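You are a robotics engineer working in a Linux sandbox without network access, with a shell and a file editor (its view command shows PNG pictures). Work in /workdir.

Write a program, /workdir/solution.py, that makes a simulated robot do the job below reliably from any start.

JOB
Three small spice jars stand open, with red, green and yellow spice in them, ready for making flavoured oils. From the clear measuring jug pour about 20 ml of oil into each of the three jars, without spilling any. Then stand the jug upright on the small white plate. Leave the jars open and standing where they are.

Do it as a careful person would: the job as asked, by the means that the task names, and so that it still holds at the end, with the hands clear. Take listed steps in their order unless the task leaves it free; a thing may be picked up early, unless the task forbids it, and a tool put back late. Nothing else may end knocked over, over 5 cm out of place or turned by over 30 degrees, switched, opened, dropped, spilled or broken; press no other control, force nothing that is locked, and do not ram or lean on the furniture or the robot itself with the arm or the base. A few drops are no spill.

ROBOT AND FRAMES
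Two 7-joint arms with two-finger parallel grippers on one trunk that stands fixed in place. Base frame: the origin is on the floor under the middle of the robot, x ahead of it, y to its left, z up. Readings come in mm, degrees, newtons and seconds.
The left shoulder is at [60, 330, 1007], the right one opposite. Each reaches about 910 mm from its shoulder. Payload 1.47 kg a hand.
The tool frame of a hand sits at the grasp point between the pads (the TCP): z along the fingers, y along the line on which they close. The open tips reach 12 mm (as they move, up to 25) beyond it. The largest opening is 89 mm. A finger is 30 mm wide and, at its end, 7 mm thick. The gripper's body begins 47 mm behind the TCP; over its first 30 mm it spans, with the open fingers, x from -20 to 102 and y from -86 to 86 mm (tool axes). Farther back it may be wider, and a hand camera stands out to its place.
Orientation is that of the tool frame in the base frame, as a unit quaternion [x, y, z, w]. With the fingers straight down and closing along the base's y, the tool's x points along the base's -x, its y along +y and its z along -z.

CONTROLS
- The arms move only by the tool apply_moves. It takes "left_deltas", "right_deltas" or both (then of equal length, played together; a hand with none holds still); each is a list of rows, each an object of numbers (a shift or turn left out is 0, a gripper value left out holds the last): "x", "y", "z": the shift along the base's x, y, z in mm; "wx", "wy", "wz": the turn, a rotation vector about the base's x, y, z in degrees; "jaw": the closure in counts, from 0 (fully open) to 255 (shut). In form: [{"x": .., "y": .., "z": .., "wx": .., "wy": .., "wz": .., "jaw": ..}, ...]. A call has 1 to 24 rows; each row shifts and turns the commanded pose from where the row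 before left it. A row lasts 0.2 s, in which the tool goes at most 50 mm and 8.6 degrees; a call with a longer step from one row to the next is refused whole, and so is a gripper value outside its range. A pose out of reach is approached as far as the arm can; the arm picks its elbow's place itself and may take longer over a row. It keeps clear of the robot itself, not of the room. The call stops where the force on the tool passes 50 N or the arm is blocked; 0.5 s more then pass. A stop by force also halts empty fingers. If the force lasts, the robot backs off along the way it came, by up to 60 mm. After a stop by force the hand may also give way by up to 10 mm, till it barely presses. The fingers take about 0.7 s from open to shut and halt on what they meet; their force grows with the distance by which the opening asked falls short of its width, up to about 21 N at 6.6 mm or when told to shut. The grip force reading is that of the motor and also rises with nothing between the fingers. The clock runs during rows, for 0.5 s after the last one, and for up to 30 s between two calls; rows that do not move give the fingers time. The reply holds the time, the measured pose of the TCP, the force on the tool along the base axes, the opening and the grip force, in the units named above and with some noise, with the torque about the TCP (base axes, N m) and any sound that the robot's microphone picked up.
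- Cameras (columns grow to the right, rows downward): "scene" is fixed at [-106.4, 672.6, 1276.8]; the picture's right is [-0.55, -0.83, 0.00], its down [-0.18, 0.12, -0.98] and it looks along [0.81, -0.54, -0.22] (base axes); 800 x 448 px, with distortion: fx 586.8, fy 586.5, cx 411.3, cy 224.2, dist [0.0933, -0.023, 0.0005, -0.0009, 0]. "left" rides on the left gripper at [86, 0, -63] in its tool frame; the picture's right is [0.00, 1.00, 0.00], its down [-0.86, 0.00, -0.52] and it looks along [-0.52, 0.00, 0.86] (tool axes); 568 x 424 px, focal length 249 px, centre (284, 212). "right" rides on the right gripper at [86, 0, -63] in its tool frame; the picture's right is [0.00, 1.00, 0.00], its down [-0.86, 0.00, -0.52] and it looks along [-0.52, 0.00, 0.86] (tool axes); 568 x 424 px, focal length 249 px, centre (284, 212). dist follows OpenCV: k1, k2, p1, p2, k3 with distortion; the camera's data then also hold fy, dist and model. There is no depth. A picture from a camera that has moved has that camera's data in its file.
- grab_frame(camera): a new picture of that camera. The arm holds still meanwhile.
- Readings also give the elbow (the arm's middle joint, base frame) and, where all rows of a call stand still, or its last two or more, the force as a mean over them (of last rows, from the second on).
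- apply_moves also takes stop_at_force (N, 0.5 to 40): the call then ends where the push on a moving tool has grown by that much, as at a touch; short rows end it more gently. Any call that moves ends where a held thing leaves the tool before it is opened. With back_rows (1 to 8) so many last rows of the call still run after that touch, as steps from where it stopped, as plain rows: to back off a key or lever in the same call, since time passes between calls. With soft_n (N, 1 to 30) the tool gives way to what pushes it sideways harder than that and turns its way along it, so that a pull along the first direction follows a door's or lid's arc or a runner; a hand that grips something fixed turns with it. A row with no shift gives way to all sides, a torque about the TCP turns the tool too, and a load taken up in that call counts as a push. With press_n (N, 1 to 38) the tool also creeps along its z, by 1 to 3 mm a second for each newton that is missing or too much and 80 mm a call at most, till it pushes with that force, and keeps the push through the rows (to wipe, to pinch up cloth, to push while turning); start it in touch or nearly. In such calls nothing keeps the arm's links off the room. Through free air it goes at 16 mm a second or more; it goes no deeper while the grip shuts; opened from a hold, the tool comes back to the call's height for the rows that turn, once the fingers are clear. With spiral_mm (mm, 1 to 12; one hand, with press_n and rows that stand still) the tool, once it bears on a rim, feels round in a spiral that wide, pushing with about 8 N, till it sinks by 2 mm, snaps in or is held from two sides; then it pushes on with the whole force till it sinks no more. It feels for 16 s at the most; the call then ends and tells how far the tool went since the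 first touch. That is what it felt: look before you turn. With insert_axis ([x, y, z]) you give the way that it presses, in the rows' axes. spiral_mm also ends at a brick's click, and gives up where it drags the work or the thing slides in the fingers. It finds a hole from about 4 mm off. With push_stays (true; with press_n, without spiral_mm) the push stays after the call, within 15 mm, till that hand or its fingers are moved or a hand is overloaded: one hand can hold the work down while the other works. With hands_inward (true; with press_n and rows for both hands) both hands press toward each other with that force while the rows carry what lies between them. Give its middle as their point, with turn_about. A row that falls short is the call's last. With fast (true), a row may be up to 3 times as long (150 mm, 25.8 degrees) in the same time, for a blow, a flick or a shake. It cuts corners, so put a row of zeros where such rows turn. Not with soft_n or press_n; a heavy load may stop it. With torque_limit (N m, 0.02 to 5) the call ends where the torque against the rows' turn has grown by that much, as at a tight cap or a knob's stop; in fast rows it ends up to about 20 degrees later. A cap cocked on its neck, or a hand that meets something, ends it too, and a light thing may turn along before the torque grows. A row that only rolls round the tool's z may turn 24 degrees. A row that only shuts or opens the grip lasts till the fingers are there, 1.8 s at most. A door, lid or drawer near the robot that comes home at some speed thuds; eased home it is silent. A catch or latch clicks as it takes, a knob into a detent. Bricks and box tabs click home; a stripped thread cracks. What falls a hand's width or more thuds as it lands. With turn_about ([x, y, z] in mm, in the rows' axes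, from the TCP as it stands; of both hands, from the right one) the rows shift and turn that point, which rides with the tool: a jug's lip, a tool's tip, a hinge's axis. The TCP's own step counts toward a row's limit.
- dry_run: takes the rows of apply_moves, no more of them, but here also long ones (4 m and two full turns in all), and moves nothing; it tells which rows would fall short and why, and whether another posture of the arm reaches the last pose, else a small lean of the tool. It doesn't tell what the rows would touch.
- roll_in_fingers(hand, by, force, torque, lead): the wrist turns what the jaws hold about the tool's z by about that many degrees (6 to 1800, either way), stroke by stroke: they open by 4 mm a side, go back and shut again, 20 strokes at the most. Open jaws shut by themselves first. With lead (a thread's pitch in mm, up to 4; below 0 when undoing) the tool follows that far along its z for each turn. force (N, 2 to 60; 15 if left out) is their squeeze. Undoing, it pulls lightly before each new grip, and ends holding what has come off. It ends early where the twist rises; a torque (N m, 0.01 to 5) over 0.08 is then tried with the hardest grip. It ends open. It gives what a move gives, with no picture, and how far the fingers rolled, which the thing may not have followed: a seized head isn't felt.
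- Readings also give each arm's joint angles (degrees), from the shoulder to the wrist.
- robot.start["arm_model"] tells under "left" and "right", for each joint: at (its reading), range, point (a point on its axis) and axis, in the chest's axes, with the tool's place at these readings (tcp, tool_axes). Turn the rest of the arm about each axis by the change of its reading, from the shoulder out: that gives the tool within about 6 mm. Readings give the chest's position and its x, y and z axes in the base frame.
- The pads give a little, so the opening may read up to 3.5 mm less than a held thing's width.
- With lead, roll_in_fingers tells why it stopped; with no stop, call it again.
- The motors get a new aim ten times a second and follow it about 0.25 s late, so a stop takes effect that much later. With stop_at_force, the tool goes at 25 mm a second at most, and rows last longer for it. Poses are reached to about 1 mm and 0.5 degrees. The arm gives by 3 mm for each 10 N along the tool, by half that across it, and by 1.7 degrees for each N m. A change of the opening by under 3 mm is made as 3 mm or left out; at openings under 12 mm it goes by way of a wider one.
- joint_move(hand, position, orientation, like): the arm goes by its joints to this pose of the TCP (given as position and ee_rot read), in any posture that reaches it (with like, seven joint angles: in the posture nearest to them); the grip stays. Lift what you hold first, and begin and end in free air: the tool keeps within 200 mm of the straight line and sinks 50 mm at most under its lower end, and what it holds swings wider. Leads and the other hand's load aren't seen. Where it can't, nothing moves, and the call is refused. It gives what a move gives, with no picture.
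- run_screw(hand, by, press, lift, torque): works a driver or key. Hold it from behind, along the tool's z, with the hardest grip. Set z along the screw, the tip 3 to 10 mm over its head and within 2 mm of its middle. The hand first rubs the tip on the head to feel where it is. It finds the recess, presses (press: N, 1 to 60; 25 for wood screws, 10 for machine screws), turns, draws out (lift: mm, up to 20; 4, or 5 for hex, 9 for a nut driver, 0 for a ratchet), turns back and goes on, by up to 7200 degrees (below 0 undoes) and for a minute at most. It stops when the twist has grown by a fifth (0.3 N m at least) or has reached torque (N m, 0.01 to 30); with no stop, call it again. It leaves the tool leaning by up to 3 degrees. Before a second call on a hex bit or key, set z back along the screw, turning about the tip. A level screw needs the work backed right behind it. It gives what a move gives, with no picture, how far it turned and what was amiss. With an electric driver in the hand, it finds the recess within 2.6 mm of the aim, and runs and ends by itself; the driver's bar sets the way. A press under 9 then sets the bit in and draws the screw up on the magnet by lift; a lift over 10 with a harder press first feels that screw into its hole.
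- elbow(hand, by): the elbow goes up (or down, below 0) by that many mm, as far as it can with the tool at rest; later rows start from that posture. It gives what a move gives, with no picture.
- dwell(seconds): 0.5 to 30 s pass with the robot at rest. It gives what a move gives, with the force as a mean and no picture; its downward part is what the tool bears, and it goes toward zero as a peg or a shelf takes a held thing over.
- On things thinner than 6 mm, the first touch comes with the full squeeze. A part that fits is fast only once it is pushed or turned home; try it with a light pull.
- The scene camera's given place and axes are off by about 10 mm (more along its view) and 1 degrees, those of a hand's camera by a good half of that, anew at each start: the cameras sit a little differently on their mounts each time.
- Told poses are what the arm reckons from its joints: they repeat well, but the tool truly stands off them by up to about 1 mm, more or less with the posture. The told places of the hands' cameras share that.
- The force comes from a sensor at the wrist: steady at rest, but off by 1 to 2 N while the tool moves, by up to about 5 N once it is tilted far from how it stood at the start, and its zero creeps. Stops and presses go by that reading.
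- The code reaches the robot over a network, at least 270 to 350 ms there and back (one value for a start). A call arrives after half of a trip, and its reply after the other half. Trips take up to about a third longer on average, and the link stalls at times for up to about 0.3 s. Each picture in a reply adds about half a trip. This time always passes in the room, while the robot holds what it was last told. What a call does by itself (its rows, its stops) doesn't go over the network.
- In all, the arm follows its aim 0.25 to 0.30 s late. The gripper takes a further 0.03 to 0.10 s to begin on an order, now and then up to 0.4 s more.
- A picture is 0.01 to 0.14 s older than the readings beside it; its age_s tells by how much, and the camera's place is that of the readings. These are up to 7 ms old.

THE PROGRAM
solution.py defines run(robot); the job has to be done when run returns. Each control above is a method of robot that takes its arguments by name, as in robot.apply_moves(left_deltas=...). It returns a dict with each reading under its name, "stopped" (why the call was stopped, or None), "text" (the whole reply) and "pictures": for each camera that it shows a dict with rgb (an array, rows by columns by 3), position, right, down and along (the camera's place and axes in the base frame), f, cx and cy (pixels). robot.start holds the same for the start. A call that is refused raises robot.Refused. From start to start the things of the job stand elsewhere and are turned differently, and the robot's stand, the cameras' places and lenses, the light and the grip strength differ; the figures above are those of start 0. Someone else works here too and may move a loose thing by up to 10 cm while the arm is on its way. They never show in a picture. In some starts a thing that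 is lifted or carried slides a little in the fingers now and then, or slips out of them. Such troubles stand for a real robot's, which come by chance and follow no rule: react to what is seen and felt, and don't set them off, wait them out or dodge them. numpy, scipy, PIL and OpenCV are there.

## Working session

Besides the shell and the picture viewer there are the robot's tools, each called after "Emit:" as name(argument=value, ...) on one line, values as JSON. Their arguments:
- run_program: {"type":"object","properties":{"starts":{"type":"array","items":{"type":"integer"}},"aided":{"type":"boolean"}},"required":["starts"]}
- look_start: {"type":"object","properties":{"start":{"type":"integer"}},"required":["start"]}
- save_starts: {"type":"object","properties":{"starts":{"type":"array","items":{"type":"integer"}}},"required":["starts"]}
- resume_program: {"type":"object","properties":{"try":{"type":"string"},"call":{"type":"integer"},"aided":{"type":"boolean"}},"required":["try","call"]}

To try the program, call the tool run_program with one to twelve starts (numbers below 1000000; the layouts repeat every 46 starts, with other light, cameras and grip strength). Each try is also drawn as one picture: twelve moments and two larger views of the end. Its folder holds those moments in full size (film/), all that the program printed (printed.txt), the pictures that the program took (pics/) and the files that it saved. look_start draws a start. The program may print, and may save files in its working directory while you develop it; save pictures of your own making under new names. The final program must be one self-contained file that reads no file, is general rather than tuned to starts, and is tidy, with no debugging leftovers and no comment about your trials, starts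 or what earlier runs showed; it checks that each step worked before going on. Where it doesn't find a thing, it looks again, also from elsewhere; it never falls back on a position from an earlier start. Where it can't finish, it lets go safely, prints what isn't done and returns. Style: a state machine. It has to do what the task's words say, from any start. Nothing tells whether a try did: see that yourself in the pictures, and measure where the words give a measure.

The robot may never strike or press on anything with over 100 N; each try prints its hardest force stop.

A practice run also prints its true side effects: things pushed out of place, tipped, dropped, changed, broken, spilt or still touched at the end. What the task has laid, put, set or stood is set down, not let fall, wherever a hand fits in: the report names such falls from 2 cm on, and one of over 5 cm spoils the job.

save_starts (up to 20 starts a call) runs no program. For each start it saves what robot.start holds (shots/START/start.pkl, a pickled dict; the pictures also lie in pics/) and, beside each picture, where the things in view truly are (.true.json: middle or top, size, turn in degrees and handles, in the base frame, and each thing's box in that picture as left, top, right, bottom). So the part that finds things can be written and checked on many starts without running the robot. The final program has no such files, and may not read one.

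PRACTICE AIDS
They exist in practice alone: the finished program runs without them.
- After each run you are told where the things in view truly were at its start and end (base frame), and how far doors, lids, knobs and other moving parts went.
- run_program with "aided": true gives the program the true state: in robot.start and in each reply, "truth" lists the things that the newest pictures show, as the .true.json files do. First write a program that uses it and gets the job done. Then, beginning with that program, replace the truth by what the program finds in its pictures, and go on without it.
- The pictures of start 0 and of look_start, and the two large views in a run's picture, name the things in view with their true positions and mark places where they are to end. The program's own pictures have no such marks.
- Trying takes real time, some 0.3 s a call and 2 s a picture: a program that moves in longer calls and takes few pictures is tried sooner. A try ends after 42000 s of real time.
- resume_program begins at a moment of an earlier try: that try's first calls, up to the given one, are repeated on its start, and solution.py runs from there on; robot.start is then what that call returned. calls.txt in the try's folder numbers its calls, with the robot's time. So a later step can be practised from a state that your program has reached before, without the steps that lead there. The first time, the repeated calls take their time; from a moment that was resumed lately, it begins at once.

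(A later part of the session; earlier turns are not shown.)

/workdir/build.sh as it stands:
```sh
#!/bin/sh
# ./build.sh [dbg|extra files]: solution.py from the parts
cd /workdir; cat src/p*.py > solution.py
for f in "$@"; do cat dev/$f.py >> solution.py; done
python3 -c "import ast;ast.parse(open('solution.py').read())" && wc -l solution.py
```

```bash
cd /workdir && cat src/p0_head.py src/p1_shapes.py src/p2_arm.py
```

```text
"""Pour 20 ml of oil from the measuring jug into each spice jar, then stand the jug on the plate.

One hand holds the jug by its handle while the other hand's camera watches the spout. The tilt at
which the oil starts to run tells how much is in the jug, and the jug's shape tells how much
further it has to tilt to give one dose. Lengths are in mm and poses are 4 x 4 matrices.
"""
from collections import namedtuple
from enum import Enum

import cv2
import numpy as np
from numpy.linalg import inv, norm
from scipy import ndimage
from scipy.optimize import brentq, least_squares, minimize
from scipy.spatial.distance import cdist
from scipy.spatial.transform import Rotation


# ---------------------------------------------------------------------------------- geometry

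def unit(v):
    v = np.asarray(v, float)
    return v / norm(v, axis=-1, keepdims=True)


def pose(position=(0, 0, 0), axes=np.eye(3)):
    result = np.eye(4)
    result[:3, :3], result[:3, 3] = axes, position
    return result


def shift(x=0.0, y=0.0, z=0.0):
    return pose((x, y, z))


def turn(x=0.0, y=0.0, z=0.0):
    """The turn by a rotation vector in degrees."""
    return pose(axes=Rotation.from_rotvec([x, y, z], degrees=True).as_matrix())


def placed(frame, points):
    return np.asarray(points, float) @ frame[:3, :3].T + frame[:3, 3]


def step_between(a, b):
    """The shift and the rotation vector (degrees) from pose a to pose b, along the base's axes."""
    spin = Rotation.from_matrix(b[:3, :3] @ a[:3, :3].T).as_rotvec(degrees=True)
    return b[:3, 3] - a[:3, 3], spin


def ring(radius, z, count):
    angle = np.arange(count) * 2 * np.pi / count
    return np.c_[radius * np.cos(angle), radius * np.sin(angle), np.full(count, float(z))]


def box(xs, ys, zs):
    return np.array([[x, y, z] for x in xs for y in ys for z in zs], float)


def tilt_of(frame):
    return np.degrees(np.arccos(np.clip(frame[..., 2, 2], -1, 1)))


def yaw_of(frame):
    """The heading of a frame that may be tilted about its own y."""
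    return np.degrees(np.arctan2(-frame[..., 0, 1], frame[..., 1, 1]))


def gap_between(balls, others):
    """The least gap between two lists of balls (x, y, z, radius)."""
    return (cdist(balls[:, :3], others[:, :3]) - balls[:, 3:] - others[:, 3]).min(initial=np.inf)


# ------------------------------------------------------------------------ shapes of the things

HANDS = ("left", "right")
OTHER = {"left": "right", "right": "left"}
CAMERA = shift(86, 0, -63) @ turn(y=-31.16) @ turn(z=90)  # axes: right, down, along
JAW_NARROW, JAW_WIDE, JAW_SHUT = 175, 130, 255

# Balls (x, y, z, radius) round the hand, in the tool frame.
HAND_BALLS = np.array([
    [0, 0, 8, 24], [0, 0, -20, 30], [0, 45, -48, 22], [0, -45, -48, 22], [0, 22, -72, 36],
    [0, -22, -72, 36], [0, 15, -115, 42], [0, -15, -115, 42], [0, 0, -155, 45], [0, 0, -200, 45],
    [0, 0, -250, 50], [91, 0, -79, 24], [55, 0, -105, 18], [-42, 0, -95, 26]], float)


def looking(eye, target, heading):
    """The tool pose whose camera looks from eye at target, the picture's top toward heading."""
    along = unit(np.subtract(target, eye))
    right = unit(np.cross(along, heading))
    return pose(eye, np.c_[right, np.cross(along, right), along]) @ inv(CAMERA)



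WORK_AREA = (200, -700), (1120, 680)  # what the arms can reach, as corners in x and y
USUAL_COUNTER_HEIGHT, TALLEST_THING, TAP_HEIGHT = 900.0, 290, 380

# Each spice's hue, how far that may be off, and its saturation.
SPICES = {"red": (2, 12, 0.55), "green": (92, 22, 0.35), "yellow": (37, 7, 0.6)}
JAR_RADIUS, JAR_HEIGHT, SPICE_HEIGHT = 21.5, 100.0, 68.0
# The whole spice, and the part of it over the label.
SPICE = [np.r_[ring(20.5, bottom, 20), ring(20, SPICE_HEIGHT, 20)] for bottom in (1.5, 48)]
PLATE_RADIUS, PLATE_HEIGHT, PLATE_FLOOR = 99.0, 20.0, 7.0
PLATE = [ring(PLATE_RADIUS, PLATE_HEIGHT - 1, 40)]

# The jug's frame: z up its axis from the middle of its base, x toward the handle.
JUG_BODY = np.r_[ring(51, 0, 36), ring(59.5, 145, 36)]
JUG_SPOUT = np.r_[box([-69.5], (-5, 5), [145]), box([-55], (-22, 22), [145]),
                  [[-71, 0, 145], [-58, 0, 120]]]
JUG_HANDLE = [box((59, 98), (-10, 10), (128, 139)), box((90, 102), (-10, 10), (28, 132))]
JUG = [JUG_BODY, JUG_SPOUT] + JUG_HANDLE
POOL = [np.r_[ring(49, 3, 30), ring(50, 14, 30)]]
LIP, WEIR = np.array([-71.0, 0, 145]), np.array([-55.9, 0, 120])
JUG_BALLS = np.concatenate([ring(43 + 0.058 * z, z, 8) for z in (9, 52, 94, 136)]
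                           + [[[0, 0, 12], [-60, 0, 135], [96, 0, 40], [96, 0, 127]]])
JUG_BALLS = np.c_[JUG_BALLS, np.full(len(JUG_BALLS), 14)]

# Weights for the logarithms of red, green and blue. Oil is greenish and so, faintly, is the jug,
# while the stone's pattern nearly cancels.
TINT = np.float32([-0.6, 1, -0.4])
OIL_TINTS = 0.015, 0.045, 0.09, 0.13  # oil lies between the middle two

# A grip: the tool in the standing jug's frame, and the lifted jug, which sags, in the tool's.
# The handle is taken from either side, with one finger inside it. The rim is taken from above,
# only to bring the handle within reach.
Grip = namedtuple("Grip", "tool held by_handle")
BAR = shift(96.5, 0, 88)
GRIPS = [Grip(BAR @ tool, inv(tool) @ turn(y=-1.9) @ inv(BAR), True)
         for tool in (turn(z=side) @ turn(y=-115) @ shift(z=-16) for side in (90, -90))]
GRIPS += [Grip(tool, inv(tool), False)
          for tool in (turn(z=side) @ shift(58, 0, 137) @ turn(y=183) @ turn(z=roll)
                       for side in (90, -90) for roll in (90, -90))]


def slide_between(a, b):
    """How far the jug's lip or base lies apart in two poses."""
    return norm(placed(a, [LIP, [0, 0, 0]]) - placed(b, [LIP, [0, 0, 0]]), axis=1).max()


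DOSE = 20.0  # ml
POUR_TILTS = 0, 20, 40, 52, 58, 62, 72, 82
LIP_HEIGHTS = 185, 160, 105, 50, 25, 12, 12, 12  # over the jar's mouth, at these tilts


def inner_radius(z):
    return 49.3 + 0.055 * z


def oil_volume(tilt, front=WEIR[2]):
    """The ml in the tilted jug when the oil has crept up the wall to that height."""
    z = np.arange(2.75, LIP[2], 0.5)
    radius = inner_radius(z)
    surface = (front - z) / np.tan(np.radians(tilt)) - inner_radius(front)
    angle = np.arccos(np.clip(-surface / radius, -1, 1))
    return (radius ** 2 * (angle - np.sin(2 * angle) / 2)).sum() * 0.5 / 1000


def brim_tilt(volume):
    """The tilt at which that much oil is just about to run."""
    return brentq(lambda tilt: oil_volume(tilt) - np.clip(volume, 1, 600), 20, 89)


def pouring(mouth, heading, tilt):
    """The pose of the jug with its lip over a jar's mouth and its handle toward the heading."""
    lip = mouth + [0, 0, np.interp(tilt, POUR_TILTS, LIP_HEIGHTS)]
    return shift(*lip) @ turn(z=heading) @ turn(y=-tilt) @ shift(*-LIP)

# ------------------------------------------------------------------- kinematics and free ways

Way = namedtuple("Way", "goal poses posture length")


class Arm:
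    """The kinematics of one arm, worked out for many postures (rows of radians) at once."""

    JOINT_EASE = np.array([1, 1, 0.4, 1, 1, 1, 1])
    WRIST_SEEDS = np.radians([[0, 30], [0, -35], [80, 65], [-80, 65], [70, -55], [-70, -55]])

    def __init__(self, start, hand):
        model, chest = start["arm_model"][hand], np.array(start["chest position"])
        self.home = np.radians(model["at"])
        self.low, self.high = np.radians(np.array(model["range"]) + [5, -5]).T
        self.points, self.axes = np.array(model["point"]) + chest, unit(model["axis"])
        tool_axes = Rotation.from_matrix(np.array(model["tool_axes"]).T).as_matrix()
        self.tool = pose(np.array(model["tcp"]) + chest, tool_axes)
        self.cross = np.cross(np.eye(3), self.axes[:, None])
        self.shoulder = self.points[0]
        self.low[3] = np.radians(36)  # the elbow stays bent

    def forward(self, q):
        """The tool's poses, and a point on each joint's axis with that axis."""
        angle = (np.atleast_2d(q) - self.home)[..., None, None]
        turns = (np.eye(3) + np.sin(angle) * self.cross
                 + (1 - np.cos(angle)) * (self.cross @ self.cross))
        frame = np.tile(np.eye(4), (len(turns), 1, 1))
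        points, axes = np.empty((2, len(turns), 7, 3))
        rot, origin = frame[:, :3, :3], frame[:, :3, 3]
        for i in range(7):
            points[:, i], axes[:, i] = rot @ self.points[i] + origin, rot @ self.axes[i]
            rot = rot @ turns[:, i]
            origin = points[:, i] - rot @ self.points[i]
        frame[:, :3, :3], frame[:, :3, 3] = rot, origin
        return frame @ self.tool, points, axes

    def solve(self, goals, seeds, rounds=40, ease=np.ones(7), wrap=False):
        """Postures near the seeds that put the tool at the goals, and which of them do."""
        q, done = np.array(seeds, float), np.zeros(len(seeds), bool)
        for _ in range(rounds):
            busy = np.flatnonzero(~done)
            if not len(busy):
                break
            tool, points, axes = self.forward(q[busy])
            lack = goals[busy, :3, :3] @ tool[:, :3, :3].transpose(0, 2, 1)
            sine = (lack - lack.transpose(0, 2, 1))[:, [2, 0, 1], [1, 2, 0]] / 2
            size = norm(sine, axis=1) + 1e-12
            spin = np.arctan2(size, (np.trace(lack, axis1=1, axis2=2) - 1) / 2) / size
            error = np.c_[(goals[busy, :3, 3] - tool[:, :3, 3]) / 300, sine * spin[:, None]]
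            done[busy] = np.abs(error).max(1) < 2e-3
            lever = np.cross(axes, tool[:, None, :3, 3] - points) / 300
            jacobian = np.concatenate([lever, axes], 2) * ease[:, None]
            square = jacobian.transpose(0, 2, 1) @ jacobian + 2e-3 * np.eye(6)
            change = (jacobian @ np.linalg.solve(square, error[..., None]))[..., 0] * ease
            q[busy] += change / np.maximum(1, np.abs(change).max(1, keepdims=True) / 0.4)
            if wrap:
                q[:, 6] = np.where(np.abs(q[:, 6]) > np.pi, -q[:, 6], q[:, 6])
            q = np.clip(q, self.low, self.high)
        return q, done

    def postures(self, goals):
        """Elbow-up postures for the goals: the goal's index for each, and the posture."""
        goals = np.asarray(goals)
        index = np.repeat(np.arange(len(goals)), len(self.WRIST_SEEDS))
        goals = goals[index]
        wrist = goals[:, :3, 3] - 247 * goals[:, :3, 2] - self.shoulder
        seeds = np.tile(np.radians([0, 0, 0, 105, 0, 0, 0]), (len(index), 1))
        seeds[:, 0] = np.arctan2(wrist[:, 1], np.maximum(wrist[:, 0], 80)) * self.axes[0, 2]
        seeds[:, 4:6] = np.resize(self.WRIST_SEEDS, (len(index), 2))
        tool, _, axes = self.forward(seeds)
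        have, want = tool[:, :3, 0], goals[:, :3, 0]
        seeds[:, 6] = np.arctan2((np.cross(have, want) * axes[:, 6]).sum(1), (have * want).sum(1))
        near = norm(wrist, axis=1) < 730
        q, done = self.solve(goals[near], seeds[near], 30, self.JOINT_EASE, wrap=True)
        index, q = index[near][done], q[done]
        distinct = np.unique(np.c_[index, np.round(q / 0.6)], axis=0, return_index=True)[1]
        return index[distinct], q[distinct]

    def strain(self, q):
        """How awkward postures are: the elbow swung aside, the wrist wound up, joints near ends."""
        room = np.minimum(q - self.low, self.high - q)
        return q ** 2 @ [0.05, 0, 1, 0, 0.2, 0, 0.05] + (np.clip(1 - room / 0.3, 0, 1) ** 2).sum(-1) * 3

    def balls(self, q, on_tool):
        """Centres and radii of balls round the links (the first 9) and round what the tool bears."""
        tool, points, _ = self.forward(q)
        shoulder, upper, elbow, wrist = points[:, [0, 2, 3, 4]].transpose(1, 0, 2)
        links = [shoulder - [0, 0, 130], shoulder, (shoulder + upper) / 2, elbow]
        links += [elbow + (wrist - elbow) * part for part in (0.25, 0.45, 0.63, 0.8, 1)]
        borne = on_tool[:, :3] @ tool[:, :3, :3].transpose(0, 2, 1) + tool[:, None, :3, 3]
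        radii = np.r_[80, 105, 85, 105, 90, 75, 72, 75, 82, on_tool[:, 3]]
        return np.concatenate([np.stack(links, 1), borne], 1), radii

    def ball_list(self, q, on_tool):
        centres, radii = self.balls(q, on_tool)
        return np.c_[centres.reshape(-1, 3), np.tile(radii, len(centres))]


class Space:
    """What one arm, with the balls on its tool, has to keep clear of."""

    MAST = np.array([[-55, 0, z, 50] for z in range(820, 1600, 70)], float)

    def __init__(self, arm, on_tool, distance, other_arm=np.empty((0, 4))):
        self.arm, self.on_tool, self.distance = arm, on_tool, distance
        self.fixed = np.r_[self.MAST, other_arm]

    def clearance(self, q):
        centres, radii = self.arm.balls(q, self.on_tool)
        gap = self.distance(centres)
        squares = ((centres ** 2).sum(2)[..., None] + (self.fixed[:, :3] ** 2).sum(1)
                   - 2 * centres @ self.fixed[:, :3].T)
        gap = np.minimum(gap, (np.sqrt(np.abs(squares)) - self.fixed[:, 3]).min(2))
        own = norm(centres[:, 9:, None] - centres[:, None, :5], axis=3) - radii[:5]
        gap[:, 9:] = np.minimum(gap[:, 9:], own.min(2))
        return (gap - radii)[:, 2:].min(1)

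    def travel(self, q, goals, margin):
        """Go straight from each posture to its goal, as rows do: last postures, least gaps.

        A way is given up where its gap falls under the margin or the arm cannot follow.
        """
        q = np.array(q)
        starts = self.arm.forward(q)[0]
        moves = goals[:, :3, 3] - starts[:, :3, 3]
        spins = goals[:, :3, :3] @ starts[:, :3, :3].transpose(0, 2, 1)
        spins = Rotation.from_matrix(spins).as_rotvec(degrees=True)
        steps = np.floor(np.maximum(norm(moves, axis=1) / 35, norm(spins, axis=1) / 8)) + 1
        least = np.full(len(q), np.inf)
        for step in range(1, int(steps.max(initial=0)) + 1):
            busy = np.flatnonzero((step <= steps) & (least >= margin))
            if not len(busy):
                break
            part = step / steps[busy, None]
            aims = starts[busy]
            aims[:, :3, 3] += part * moves[busy]
            spin = Rotation.from_rotvec(part * spins[busy], degrees=True).as_matrix()
            aims[:, :3, :3] = spin @ aims[:, :3, :3]
            after, done = self.arm.solve(aims, q[busy], 10)
            done &= np.abs(after - q[busy]).max(1) < 0.6
            gap = np.where(done, self.clearance(after), -np.inf)
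            q[busy], least[busy] = after, np.minimum(least[busy], gap)
        return q, least

    def rate(self, q, strokes, margin=12.0):
        """Follow each stroke (a list of poses) from its posture: the postures passed, the cost.

        The cost grows with strain and with nearness to things, and is infinite where it fails.
        """
        q, least, trail = np.array(q), self.clearance(q), []
        for goals in strokes.transpose(1, 0, 2, 3):
            busy = np.flatnonzero(least >= margin)
            if len(busy):
                q[busy], gap = self.travel(q[busy], goals[busy], margin)
                least[busy] = np.minimum(least[busy], gap)
            trail.append(q.copy())
        trails = np.stack(trail, 1)
        cost = self.arm.strain(trails).max(1) + np.clip(40 - least, 0, 40) / 20
        return trails, np.where(least >= margin, cost, np.inf)

    def ways(self, q, goals, rng, level=False, detours=1, margin=20.0, tries=200):
        """Ways from posture q to the goals, over random poses in between.

        With level, the poses in between differ from the start by a turn about the vertical only.
        """
        nodes = [Way(None, [], q, 0.0)]
        leave = min(margin, self.clearance(q)[0] - 3)

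        def extend(parents, targets, labels):
            before = np.array([parent.posture for parent in parents])
            need = np.array([margin if parent.poses else leave for parent in parents])
            after, least = self.travel(before, np.array(targets), need)
            good = (least >= need) & (self.clearance(after) >= margin)
            return [Way(labels[k], parents[k].poses + [targets[k]], after[k],
                        parents[k].length + norm(after[k] - before[k]) + 0.5)
                    for k in np.flatnonzero(good)]

        for _ in range(detours):
            parents = [nodes[k] for k in rng.integers(len(nodes), size=tries // 3)]
            targets = self.arm.forward([parent.posture for parent in parents])[0]
            for target in targets:
                move, spin = step_between(target, goals[rng.integers(len(goals))])
                wild, part = rng.uniform(0.1, 1), max(0, rng.uniform(-0.3, 1))
                spin = spin * part + rng.normal(size=3) * wild * [30, 30, 80]
                place = target[:3, 3] + move * part + rng.normal(size=3) * wild * [110, 130, 50]
                target[:] = turn(*(spin * [0, 0, 1] if level else spin)) @ target
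                target[:3, 3] = place + [0, 0, 50 * wild]
            nodes += extend(parents, targets, [None] * len(parents))
        pairs = [(nodes[0], k) for k in range(len(goals))]
        pairs += [(nodes[1 + k // len(goals)], k % len(goals))
                  for k in rng.permutation((len(nodes) - 1) * len(goals))[:tries]]
        parents, labels = zip(*pairs)
        return extend(parents, [goals[k] for k in labels], labels)
```

```bash
cd /workdir && ./build.sh && cat src/p7_watch.py src/p8_body.py
```

```text
1583 solution.py

# ------------------------------------------------------------------------- watching the spout

def aligned(old, new, where):
    """The old view's picture, laid over the new one where the arm has given a little."""
    before, now = grain(old.gray, 1.5, 4), grain(new.gray, 1.5, 4)
    slopes = np.dstack(np.gradient((before + now) / 2)[::-1])
    move = np.linalg.lstsq(slopes[where], (before - now)[where], rcond=None)[0]
    return cv2.warpAffine(old.rgb, np.c_[np.eye(2), move], new.size[::-1], borderMode=cv2.BORDER_REPLICATE)


class Spout:
    """The tilted jug, in a view from where an earlier one shows the bare background."""

    HAND = [box((-22, 22), (-26, 26), (-20, 28)), box((-40, 40), (-70, 70), (-160, -28)),
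            box((40, 112), (-26, 26), (-115, -52))]

    def __init__(self, view, background, tool, held):
        self.view, self.tool = view, tool
        clear = view.clear(moved(self.HAND, tool)) > 0
        jug = view.cover(moved(JUG, tool @ held))
        now, before = blur(view.rgb, 0.8) + 5, blur(aligned(background, view, clear & ~jug), 0.8) + 5
        before *= np.median((now / before)[clear & ~jug], axis=0)
        veiled = 0.6 * before + np.median((now - 0.6 * before)[clear & jug], axis=0).clip(10)
        change, expected = np.log(now / before), np.log(veiled / before)
        power = self.likeness(expected, expected)
        self.haze = np.clip(self.likeness(change, expected) / (power + 1e-4), -1, 1.3)
        self.sure = clear * (power / (power + 4e-4))
        self.green = (change - 0.7 * expected) @ TINT

    @staticmethod
    def likeness(a, b):
        """The local product of two changes, in which shadows count for little."""
        return blur((a * b).mean(2), 1.3) - 0.93 * blur(a.mean(2), 1.3) * blur(b.mean(2), 1.3)

    def fit(self, held):
        """The jug's pose in the tool's frame, given how it was held, and how clear its outline is."""
        def slid(x):
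            return held @ BAR @ shift(*x[:3]) @ turn(x[3], 0, 0) @ inv(BAR)

        def score(x):
            doubt = 0.003 * np.log1p((x / [0.7, 4, 4, 3]) ** 2) + (x / [30, 160, 160, 110]) ** 2
            return edges.contrast(moved(JUG[:2], self.tool @ slid(x))) - doubt.sum()

        x = np.zeros(4)
        for width in (9.0, 4.0, 2.0):
            edges = Silhouettes([self.view], [self.haze], [self.sure], width)
            x, contrast = climb(score, x, width * np.array([0.2, 0.7, 0.7, 0.5]))
        return slid(x), contrast

    def strip(self, held, line, reach):
        """How much greener it has become along a line in the jug (rows) and beside it (columns)."""
        aside = np.arange(-reach, reach + 1)[:, None] * [0, 1, 0]
        return sample(self.green, self.view.project(placed(self.tool @ held, line[:, None] + aside)))

    def front(self, held):
        """How far up the wall the pool has crept."""
        z = np.arange(40, WEIR[2])
        green = np.median(self.strip(held, np.c_[-inner_radius(z), 0 * z, z], 4), axis=1)
        return z[np.cumsum(np.clip(green - 0.035, -0.01, 0.03)).argmax()]

    def groove(self, held):
        """How green the spout is along its middle, and along lines to either side."""
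        return np.median(self.strip(held, np.linspace(WEIR, LIP, 30)[3:-4], 13), axis=0)


def ridge(profile):
    """How far a band as narrow as running oil stands out near the middle of a profile."""
    profile = ndimage.uniform_filter1d(profile, 3)
    return np.max(profile[6:-6] - np.maximum(profile[:-12], profile[12:]))


# --------------------------------------------------------------------------------- the robot

class Trouble(Exception):
    """A step did not work."""


def required(found, what):
    if found is None:
        raise Trouble(f"{what} was not found")
    return found


class Body:
    """The robot with its last readings, what its hands bear and their ways out of tight places."""

    BRISK, GENTLE, SLOW, FEELING = (40, 8), (22, 5), (12, 3), (1.2, 1)  # mm and degrees a row

    def __init__(self, robot):
        self.robot, self.readings = robot, robot.start
        self.arms = {hand: Arm(robot.start, hand) for hand in HANDS}
        self.mounts = {hand: np.eye(4) for hand in HANDS}
        self.held = dict.fromkeys(HANDS)  # the jug's pose in the frame of the tool that holds it
        self.way_out = {hand: [] for hand in HANDS}
        self.rng = np.random.default_rng(0)

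    def tool(self, hand):
        axes = Rotation.from_quat(self.readings[hand + "_ee_rot"]).as_matrix()
        return pose(self.readings[hand + "_position"], axes)

    def posture(self, hand):
        return np.radians(self.readings[hand + "_joint angles"])

    def opening(self, hand):
        return self.readings[hand + "_grip_width"]

    def load(self, hand):
        return HAND_BALLS if self.held[hand] is None else with_jug(self.held[hand])

    def balls(self, hand):
        return self.arms[hand].ball_list(self.posture(hand), self.load(hand))

    def view(self, hand, reply):
        return View(reply["pictures"][hand], hand, self.opening(hand), self.mounts)

    def look(self, hand):
        return self.view(hand, self.robot.grab_frame(camera=hand))

    def wait(self, seconds):
        self.readings = self.robot.dwell(seconds=seconds)

    def weight(self, hand):
        self.wait(1.0)
        return -self.readings[hand + "_mean force"][2]

    def play(self, hand, rows, **options):
        """Run the rows, and give why they were stopped, or None."""
        for first in range(0, len(rows), 24):
            options[hand + "_deltas"] = rows[first:first + 24]
            self.readings = self.robot.apply_moves(**options)
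            if self.readings["stopped"]:
                break
        return self.readings["stopped"]

    @staticmethod
    def rows(poses, pace):
        """The rows that lead straight from each pose to the next."""
        result = []
        for a, b in zip(poses, poses[1:]):
            move, spin = step_between(a, b)
            count = int(max(norm(move) / pace[0], norm(spin) / pace[1])) + 1
            step = (np.r_[move, spin] / count).tolist()
            result += [dict(zip(("x", "y", "z", "wx", "wy", "wz"), step)) for _ in range(count)]
        return result

    def set_jaw(self, hand, jaw):
        self.play(hand, [{"jaw": jaw}])

    def move(self, hand, goals, pace=None, origin=None):
        """Go through the goals, from the origin if the hand was last sent there."""
        pace = pace or (self.BRISK if self.held[hand] is None else self.GENTLE)
        origin = self.tool(hand) if origin is None else origin
        stopped = self.play(hand, self.rows([origin, *goals], pace))
        move, spin = step_between(self.tool(hand), goals[-1])
        if stopped or norm(move) > 8 or norm(spin) > 3:
            raise Trouble(f"the {hand} hand did not get where it was sent ({stopped or 'fell short'})")

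    def enter(self, hand, goal):
        """Go in among the things, and remember the way out."""
        self.way_out[hand].insert(0, self.tool(hand))
        self.move(hand, [goal], self.SLOW)

    def leave(self, hand):
        goals, self.way_out[hand] = self.way_out[hand], []
        if goals:
            self.move(hand, goals, self.SLOW)

    def lower(self, hand, depth):
        """Sink by up to that depth, and tell whether something was touched on the way."""
        rows = self.rows([np.eye(4), shift(z=-depth)], self.FEELING)
        return bool(self.play(hand, rows, stop_at_force=3.5))

    def reach(self, hand, strokes, far, near=None, dislike=0.0, avoid=np.empty((0, 4))):
        """Go to the first pose of the best stroke that the arm can follow, and give its index.

        far is the distance function for the way there, and near the space for the stroke. Gives
        None, without moving, where there is no way.
        """
        arm, others = self.arms[hand], self.balls(OTHER[hand])
        far = Space(arm, self.load(hand), far, others)
        near = near or far
        near = Space(arm, near.on_tool, near.distance, np.r_[others, avoid])
        dislike = dislike + np.zeros(len(strokes))
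        costs = least_costs(near, strokes) + dislike
        picks = np.argsort(costs)[:min(8, np.isfinite(costs).sum())]
        options = []
        for detours in (1, 2, 3, 4) if len(picks) else ():
            ways = far.ways(self.posture(hand), strokes[picks, 0], self.rng,
                            self.held[hand] is not None, detours)
            if ways:
                index = picks[[way.goal for way in ways]]
                rated = near.rate([way.posture for way in ways], strokes[index])[1] + dislike[index]
                options += [(cost + 0.3 * way.length, k, way)
                            for cost, k, way in zip(rated, index, ways) if np.isfinite(cost)]
                if rated.min() < costs.min() + detours:
                    break
        if not options:
            return None
        _, chosen, way = min(options, key=lambda option: option[0])
        self.move(hand, way.poses)
        return chosen


class Pourer:
    """One hand that tilts the jug over a jar, and the other that watches it."""

    AIMING_TILT, LAST_TILT, RUN_UP = 58.0, 86.0, 2.4

    def __init__(self, body, hand, mouth, heading, background, check):
        self.body, self.hand, self.mouth, self.heading = body, hand, mouth, heading
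        self.background, self.check = background, check
        self.asked, self.sent = 0.0, body.tool(hand)
        self.front, self.running, self.dry_grooves = 0.0, False, []

    @property
    def tilt(self):
        return tilt_of(self.body.tool(self.hand) @ self.body.held[self.hand])

    def tool_at(self, tilt):
        return pouring(self.mouth, self.heading, tilt) @ inv(self.body.held[self.hand])

    def tilt_to(self, tilt):
        """The joints stick in short steps, so these are taken with a run-up."""
        if tilt > self.LAST_TILT:
            raise Trouble("the jug cannot be tilted any further")
        self.body.way_out[self.hand] = [self.tool_at(passed) for passed in POUR_TILTS[::-1]
                                        if passed <= self.asked]
        tilts = [tilt - self.RUN_UP] * int(tilt < self.asked + 1.5) + [tilt]
        self.body.move(self.hand, [self.tool_at(each) for each in tilts], Body.SLOW, self.sent)
        self.asked, self.sent = tilt, self.tool_at(tilt)

    def observe(self):
        """See where the oil is, and bring the lip back over the jar if the jug has slid."""
        view, held = self.body.look(OTHER[self.hand]), self.body.held[self.hand]
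        self.check(view)
        spout = Spout(view, self.background, self.body.tool(self.hand), held)
        fitted, contrast = spout.fit(held)
        if contrast > 0.09 and norm(placed(fitted, LIP) - placed(held, LIP)) > 2:
            self.body.held[self.hand] = held = fitted
            self.tilt_to(self.asked)
        self.front, groove = spout.front(held), spout.groove(held)
        self.running = ridge(groove - np.median(self.dry_grooves[-5:] or [groove], axis=0)) > 0.015
        if not self.running:
            self.dry_grooves.append(groove)

    def aim(self):
        """Bring the lip down over the jar."""
        for tilt in (tilt for tilt in POUR_TILTS if 0 < tilt <= self.AIMING_TILT):
            self.check(self.body.look(OTHER[self.hand]))
            self.tilt_to(tilt)
        self.observe()

    def find_volume(self, expected):
        """Tilt until the oil just runs, and give the ml in the jug."""
        dry = self.tilt
        while not self.running:
            dry = self.tilt
            if expected:
                step = np.clip((brim_tilt(expected) - 1.2 - dry) / 1.5, 0.25, 4)
            else:
                step = np.interp(self.front, [60, 85, 100], [1.5, 0.7, 0.25])
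            self.tilt_to(self.asked + step)
            self.body.wait(1.0)
            self.observe()
        return oil_volume((dry + self.tilt) / 2)

    def drain_to(self, volume):
        """Tilt on until that much is left in the jug, wait for the last drop, and give what is left."""
        while (lack := brim_tilt(volume) - self.tilt) > 0.12:
            self.tilt_to(self.asked + np.clip(0.6 * lack, 0.12, 0.5))
            self.observe()
        for waited in range(0, 30, 2):
            if waited >= 10 and not self.running:
                break
            self.body.wait(1.5)
            self.observe()
        return oil_volume(self.tilt)
```

```bash
cd /workdir && cat src/p9_job.py
```

```text
# ----------------------------------------------------------------------------------- the job

State = Enum("State", "SURVEY FIND_JUG GRASP CHOOSE WATCH POUR SET_ASIDE PLACE CHECK "
                      "RECOVER GIVE_UP DONE")


class Job:
    """A state machine. Each state has a method of its name, which gives the next state."""

    MOST_TROUBLES = 12
    # Where the left camera stands, the point of the counter it looks at, and its heading.
    # The right camera does the same on its side.
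    SURVEY = [((400, 400), (470, 370), 0), ((710, 310), (770, 270), -6), ((660, 40), (700, 40), -27),
              ((540, 70), (540, 0), -90), ((400, 120), (470, 100), -17)]
    FAR_RIGHT = (700, -540), (720, -480), 17

    def __init__(self, robot):
        self.robot, self.body = robot, Body(robot)
        self.views = [self.body.view(hand, robot.start) for hand in HANDS]
        self.room = self.planner = None
        self.todo = list(SPICES)  # the first is the jar in hand
        self.holder = self.grip = self.pours = self.background = self.bearing = None
        self.volume = None  # ml in the jug, once known
        self.keep = None  # ml that are to stay in the jug, while a jar has got part of its dose
        self.missing = set()  # things that are no longer where they were
        self.unmoved = []  # things that were missed, and then found where they had been
        self.troubles = 0

    def run(self):
        state = State.SURVEY
        while state is not State.DONE:
            try:
                state = getattr(self, state.name.lower())()
            except (Trouble, self.robot.Refused) as trouble:
                print(f"{state.name}: {trouble}")
                self.troubles += 1
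                if state is State.GIVE_UP:
                    break
                state = State.RECOVER if self.troubles <= self.MOST_TROUBLES else State.GIVE_UP

    # The states.

    def survey(self):
        """Look over the whole counter, each further time from other places, and find the things."""
        aside = self.body.rng.normal(size=2) * 50 * min(self.troubles, 1)
        for hand in HANDS[::-1]:
            self.body.set_jaw(hand, JAW_NARROW)
            self.park(hand)
        for hand, side in (("right", -1), ("left", 1)):
            stops = [((x, side * y), (u, side * v), side * a) for (x, y), (u, v), a in self.SURVEY]
            stops[1:1] = [self.FAR_RIGHT] * (hand == "right")
            for eye, target, heading in stops:
                self.views += self.look_from(hand, np.r_[eye + aside, USUAL_COUNTER_HEIGHT + 445],
                                             np.r_[target + 2 * aside, USUAL_COUNTER_HEIGHT], heading)
            self.park(hand)
        views, self.views = self.views, []
        level = required(calibrate(views, USUAL_COUNTER_HEIGHT), "the counter")
        jars = {colour: required(find_jar(views, level, colour), f"the {colour} jar")
                for colour in SPICES}
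        plate = required(find_plate(views, level), "the plate")
        counter = Counter(views, level)
        jug = required(counter.spot_jug(counter.overheads, jar_parts(jars, level)), "the jug")
        self.room = Room(counter, jars, plate, jug)
        self.planner = Planner(self.body.arms, self.room)
        return State.FIND_JUG

    def find_jug(self):
        """Measure from close by where the jug stands and where its handle points."""
        room, counter, was = self.room, self.room.counter, self.room.jug[:2, 3]
        counter.forget(moved(JUG, room.jug))
        overheads = counter.add(self.look_round(was))
        place = required(counter.spot_jug(overheads, room.jar_parts()), "the jug")
        room.jug = counter.standing(*place, 0)
        room.jug = required(counter.fit_jug(overheads, room.jar_parts(), place), "the jug's handle")
        self.found("jug", was, room.jug[:2, 3])
        return State.GRASP

    def grasp(self):
        """Take the jug with the hand and the grip that get the most done, and lift it."""
        body, room = self.body, self.room
        for hand, grip in self.planner.grasps(self.todo):
            stroke = grasp_stroke(room.jug, grip.tool)
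            self.park(OTHER[hand])
            if body.reach(hand, stroke[None], room.aloft(), self.planner.space(hand)) is not None:
                break
        else:
            raise Trouble("no hand can get at the jug")
        for goal in stroke[1:3]:
            view = body.look(hand)
            self.check_jars(view)
            if not room.counter.shows_jug(view, room.jar_parts(), room.jug):
                self.miss("jug")
            body.enter(hand, goal)
        empty = body.weight(hand)
        body.set_jaw(hand, JAW_SHUT)
        if grip.by_handle and not 6 < body.opening(hand) < 16:
            raise Trouble("the fingers have not closed on the handle")
        body.move(hand, [shift(z=12) @ stroke[2]], Body.SLOW)
        if body.weight(hand) - empty < 1:
            raise Trouble("the jug has not come up with the hand")
        self.take(hand, grip)
        body.move(hand, stroke[3:], Body.SLOW)
        return State.CHOOSE

    def choose(self):
        """Decide what to do with the jug as it is held now."""
        if not self.grip.by_handle:
            return State.SET_ASIDE
        if not self.todo:
            return State.PLACE
        held = self.body.held[self.holder]
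        if slide_between(held, self.grip.held) > 10:
            return State.SET_ASIDE
        options = {colour: pours for colour in self.todo[:1 if self.keep else None]
                   if (pours := self.planner.pours(self.holder, held, colour))}
        if not options:
            return State.SET_ASIDE
        colour = max(options, key=lambda colour: options[colour][0].cost)  # while the tilt is least
        self.todo.sort(key=colour.__ne__)
        self.pours = options[colour]
        return State.WATCH

    def watch(self):
        """Bring the free hand's camera to the jar, and measure the jar's place from there."""
        body, room, colour, watcher = self.body, self.room, self.todo[0], OTHER[self.holder]
        mouth = room.mouth(colour)
        while self.pours:
            pour = self.pours.pop(0)
            self.park(self.holder, np.r_[pour.watcher_balls, [[*mouth, 150]]])
            if body.reach(watcher, watch_stroke(mouth, *pour.watch)[None], room.aloft(),
                          self.planner.space(watcher), avoid=pour.holder_balls) is not None:
                break
        else:
            raise Trouble(f"the {watcher} hand cannot get a view of the {colour} jar")
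        self.check_jars(body.look(watcher))
        body.enter(watcher, watch_stroke(mouth, *pour.watch)[1])
        body.wait(1.0)
        self.background, self.bearing = body.look(watcher), pour.watch[0]
        room.jars[colour] = self.check_jar(self.background, colour, 10)
        return State.POUR

    def pour(self):
        """Pour one dose into the jar that is being watched."""
        body, colour, hand = self.body, self.todo[0], self.holder
        mouth, headings = self.room.mouth(colour), Planner.HEADINGS
        strokes = np.array([pour_stroke(mouth, heading, body.held[hand]) for heading in headings])
        chosen = body.reach(hand, strokes, self.room.aloft(),
                            self.planner.space(hand, body.load(hand), colour),
                            askance(self.bearing, headings))
        if chosen is None:
            raise Trouble(f"the jug cannot be brought over the {colour} jar")
        pourer = Pourer(body, hand, mouth, headings[chosen], self.background,
                        lambda view: self.check_jar(view, colour, 6))
        pourer.aim()
        self.volume = pourer.find_volume(self.volume)
        self.keep = self.keep or self.volume - DOSE
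        self.volume = pourer.drain_to(self.keep)
        print(f"poured about {DOSE + self.keep - self.volume:.0f} ml into the {colour} jar")
        self.todo, self.keep = self.todo[1:], None
        body.leave(hand)
        body.leave(OTHER[hand])
        return State.CHOOSE

    def set_aside(self):
        """Stand the jug where it can be taken with a better grip."""
        jugs = self.planner.stands(self.room.free_places())
        if not self.set_down(jugs, self.planner.regrasp_costs(jugs, self.todo), self.check_jars):
            raise Trouble("there is no place at which to change the grip")
        return State.FIND_JUG

    def place(self):
        """Stand the jug in the middle of the plate."""
        if self.set_down(self.planner.stands([self.room.plate], PLATE_FLOOR), 0.0, self.check_plate):
            return State.CHECK
        return State.SET_ASIDE

    def check(self):
        """See that the jug stands on the plate, and take the hands away."""
        views = self.look_round(self.room.plate)
        for hand in HANDS:
            self.park(hand)
        print("the jug stands on the plate")
        return State.DONE

    def recover(self):
        """Get the hands out from among the things, and find again what has been moved."""
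        self.withdraw()
        if self.room is None:
            return State.SURVEY
        room = self.room
        for colour, was in room.jars.items():
            if f"{colour} jar" in self.missing:
                place = find_jar(self.look_round(was), room.level, colour)
                room.jars[colour] = self.found(f"{colour} jar", was, place)
        if "plate" in self.missing:
            place = find_plate(self.look_round(room.plate), room.level)
            room.plate = self.found("plate", room.plate, place)
        return State.CHOOSE if self.holder else State.FIND_JUG

    def give_up(self):
        """Say what is not done, and leave the jug standing safely."""
        undone = [f"oil for the {colour} jar" for colour in self.todo] + ["the jug on the plate"]
        print("not done:", ", ".join(undone))
        self.withdraw()
        if self.holder:
            self.set_down(self.planner.stands(self.room.free_places()), 0.0, lambda view: None)
        for hand in HANDS:
            self.park(hand)
        return State.DONE

    # Looking.

    def aloft(self):
        return self.room.aloft() if self.room else unknown_room

    def look_from(self, hand, eye, target, heading):
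        """A list of one view from the eye or from as near to it as the arm gets; else empty."""
        back = unit((self.body.arms[hand].shoulder - eye) * [1, 1, 0])
        strokes = np.array([[looking(eye + far * back + [0, 0, up], target, turn(z=heading)[:3, 0])]
                            for far, up in ((0, 0), (30, 30), (90, 50), (170, 60), (280, 60))])
        if self.body.reach(hand, strokes, self.aloft(), dislike=2.0 * np.arange(5)) is None:
            return []
        return [self.body.look(hand)]

    def look_round(self, place):
        """Views of a place from several sides, by the nearest free hand."""
        hand = OTHER[self.holder] if self.holder else HANDS[int(place[1] < -30)]
        place, views = np.r_[place, self.room.level], []
        self.park(OTHER[hand], np.array([[*place + [0, 0, 300], 250]]))
        out = unit((place - self.body.arms[hand].shoulder) * [1, 1, 0])
        for aside in ((-100, 0), (-20, 90), (60, 0), (-20, -90)):
            eye = place + placed(turn(z=20 * self.troubles), [*aside, 340])
            views += self.look_from(hand, eye, place + [0, 0, 110] - 75 * out,
                                    np.degrees(np.arctan2(out[1], out[0])))
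        if not views:
            raise Trouble(f"the {hand} hand cannot get a view")
        return views

    def miss(self, thing):
        """Have a thing looked for again, unless a closer look has twice shown it unmoved."""
        if self.unmoved.count(thing) < 2:
            self.missing.add(thing)
            raise Trouble(f"the {thing} is not where it was")

    def found(self, thing, was, place):
        if norm(required(place, f"the {thing}") - was) < 6 and thing in self.missing:
            self.unmoved.append(thing)
        self.missing.discard(thing)
        return place

    def check_jar(self, view, colour, tolerance):
        """The place of a jar that the view has to show within that many mm of where it was."""
        place, contrast = fit_jar([view], self.room.level, colour, self.room.jars[colour])
        if contrast < 0.1 or norm(place - self.room.jars[colour]) > tolerance:
            self.miss(f"{colour} jar")
            return self.room.jars[colour]
        return place

    def check_jars(self, view):
        """Make sure that the view shows no jar beside the place where it was."""
        for colour, place in self.room.jars.items():
            found = find_jar([view], self.room.level, colour)
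            if found is not None and 15 < norm(found - place) < 130:
                self.check_jar(view, colour, 15)

    def check_plate(self, view):
        self.check_jars(view)
        place, contrast = fit_round_thing([view], lambda view: np.log(view.gray + 20), PLATE,
                                          self.room.plate, self.room.level)
        if contrast < 0.03 or norm(place - self.room.plate) > 15:
            self.miss("plate")

    # Moving.

    def park(self, hand, avoid=np.empty((0, 4))):
        """Take a hand to its own side; with the jug, only if it is near the balls to avoid."""
        body, held, side = self.body, self.body.held[hand], 1 if hand == "left" else -1
        if held is None:
            poses = [looking([x, side * y, 1380], [x + 70, side * (y - 30), USUAL_COUNTER_HEIGHT],
                             [1, 0, 0]) for x, y in ((350, 480), (280, 540))]
            if min(norm(step_between(body.tool(hand), rest)[0]) for rest in poses) < 20:
                return
        else:
            poses = [shift(x, side * y, self.room.level + 170) @ turn(z=yaw) @ inv(held)
                     for x in (280, 400, 520) for y in (200, 350, 500) for yaw in range(0, 360, 30)]
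            if gap_between(body.balls(hand)[3:], avoid) > 20:
                return
        body.reach(hand, np.array(poses)[:, None], self.aloft(), avoid=avoid)

    def take(self, hand, grip):
        self.room.counter.forget(moved(JUG, self.room.jug))
        self.holder, self.grip, self.room.jug = hand, grip, None
        self.body.held[hand], self.body.way_out[hand] = grip.held, []

    def let_go(self):
        """Open the fingers round the jug, which stands where the hand had it."""
        body, hand = self.body, self.holder
        self.room.jug = self.room.counter.standing(*(body.tool(hand) @ body.held[hand])[:2, 3],
                                                   yaw_of(body.tool(hand) @ body.held[hand]))
        self.holder = body.held[hand] = None
        body.way_out[hand] = list(grasp_stroke(np.eye(4), body.tool(hand))[1::-1])
        body.set_jaw(hand, JAW_NARROW)

    def set_down(self, jugs, dislike, check):
        """Stand the jug in the best of these poses, and tell whether one was within reach."""
        body, hand = self.body, self.holder
        if not len(jugs):
            return False
        strokes = np.array([grasp_stroke(jug, inv(body.held[hand]))[::-1] for jug in jugs])
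        self.park(OTHER[hand])
        chosen = body.reach(hand, strokes, self.room.aloft(), self.planner.space(hand), dislike)
        if chosen is None:
            return False
        check(body.look(hand))
        body.enter(hand, shift(z=30) @ strokes[chosen, 1])
        if not body.lower(hand, 48):
            raise Trouble("the jug has not come to stand")
        self.let_go()
        body.leave(hand)
        return True

    def withdraw(self):
        body = self.body
        if self.holder and self.grip.by_handle and body.opening(self.holder) < 4:
            self.let_go()
        for hand in sorted(HANDS, key=lambda hand: hand != self.holder):
            if hand != self.holder:
                body.set_jaw(hand, JAW_NARROW)
            body.leave(hand)


def run(robot):
    Job(robot).run()
```

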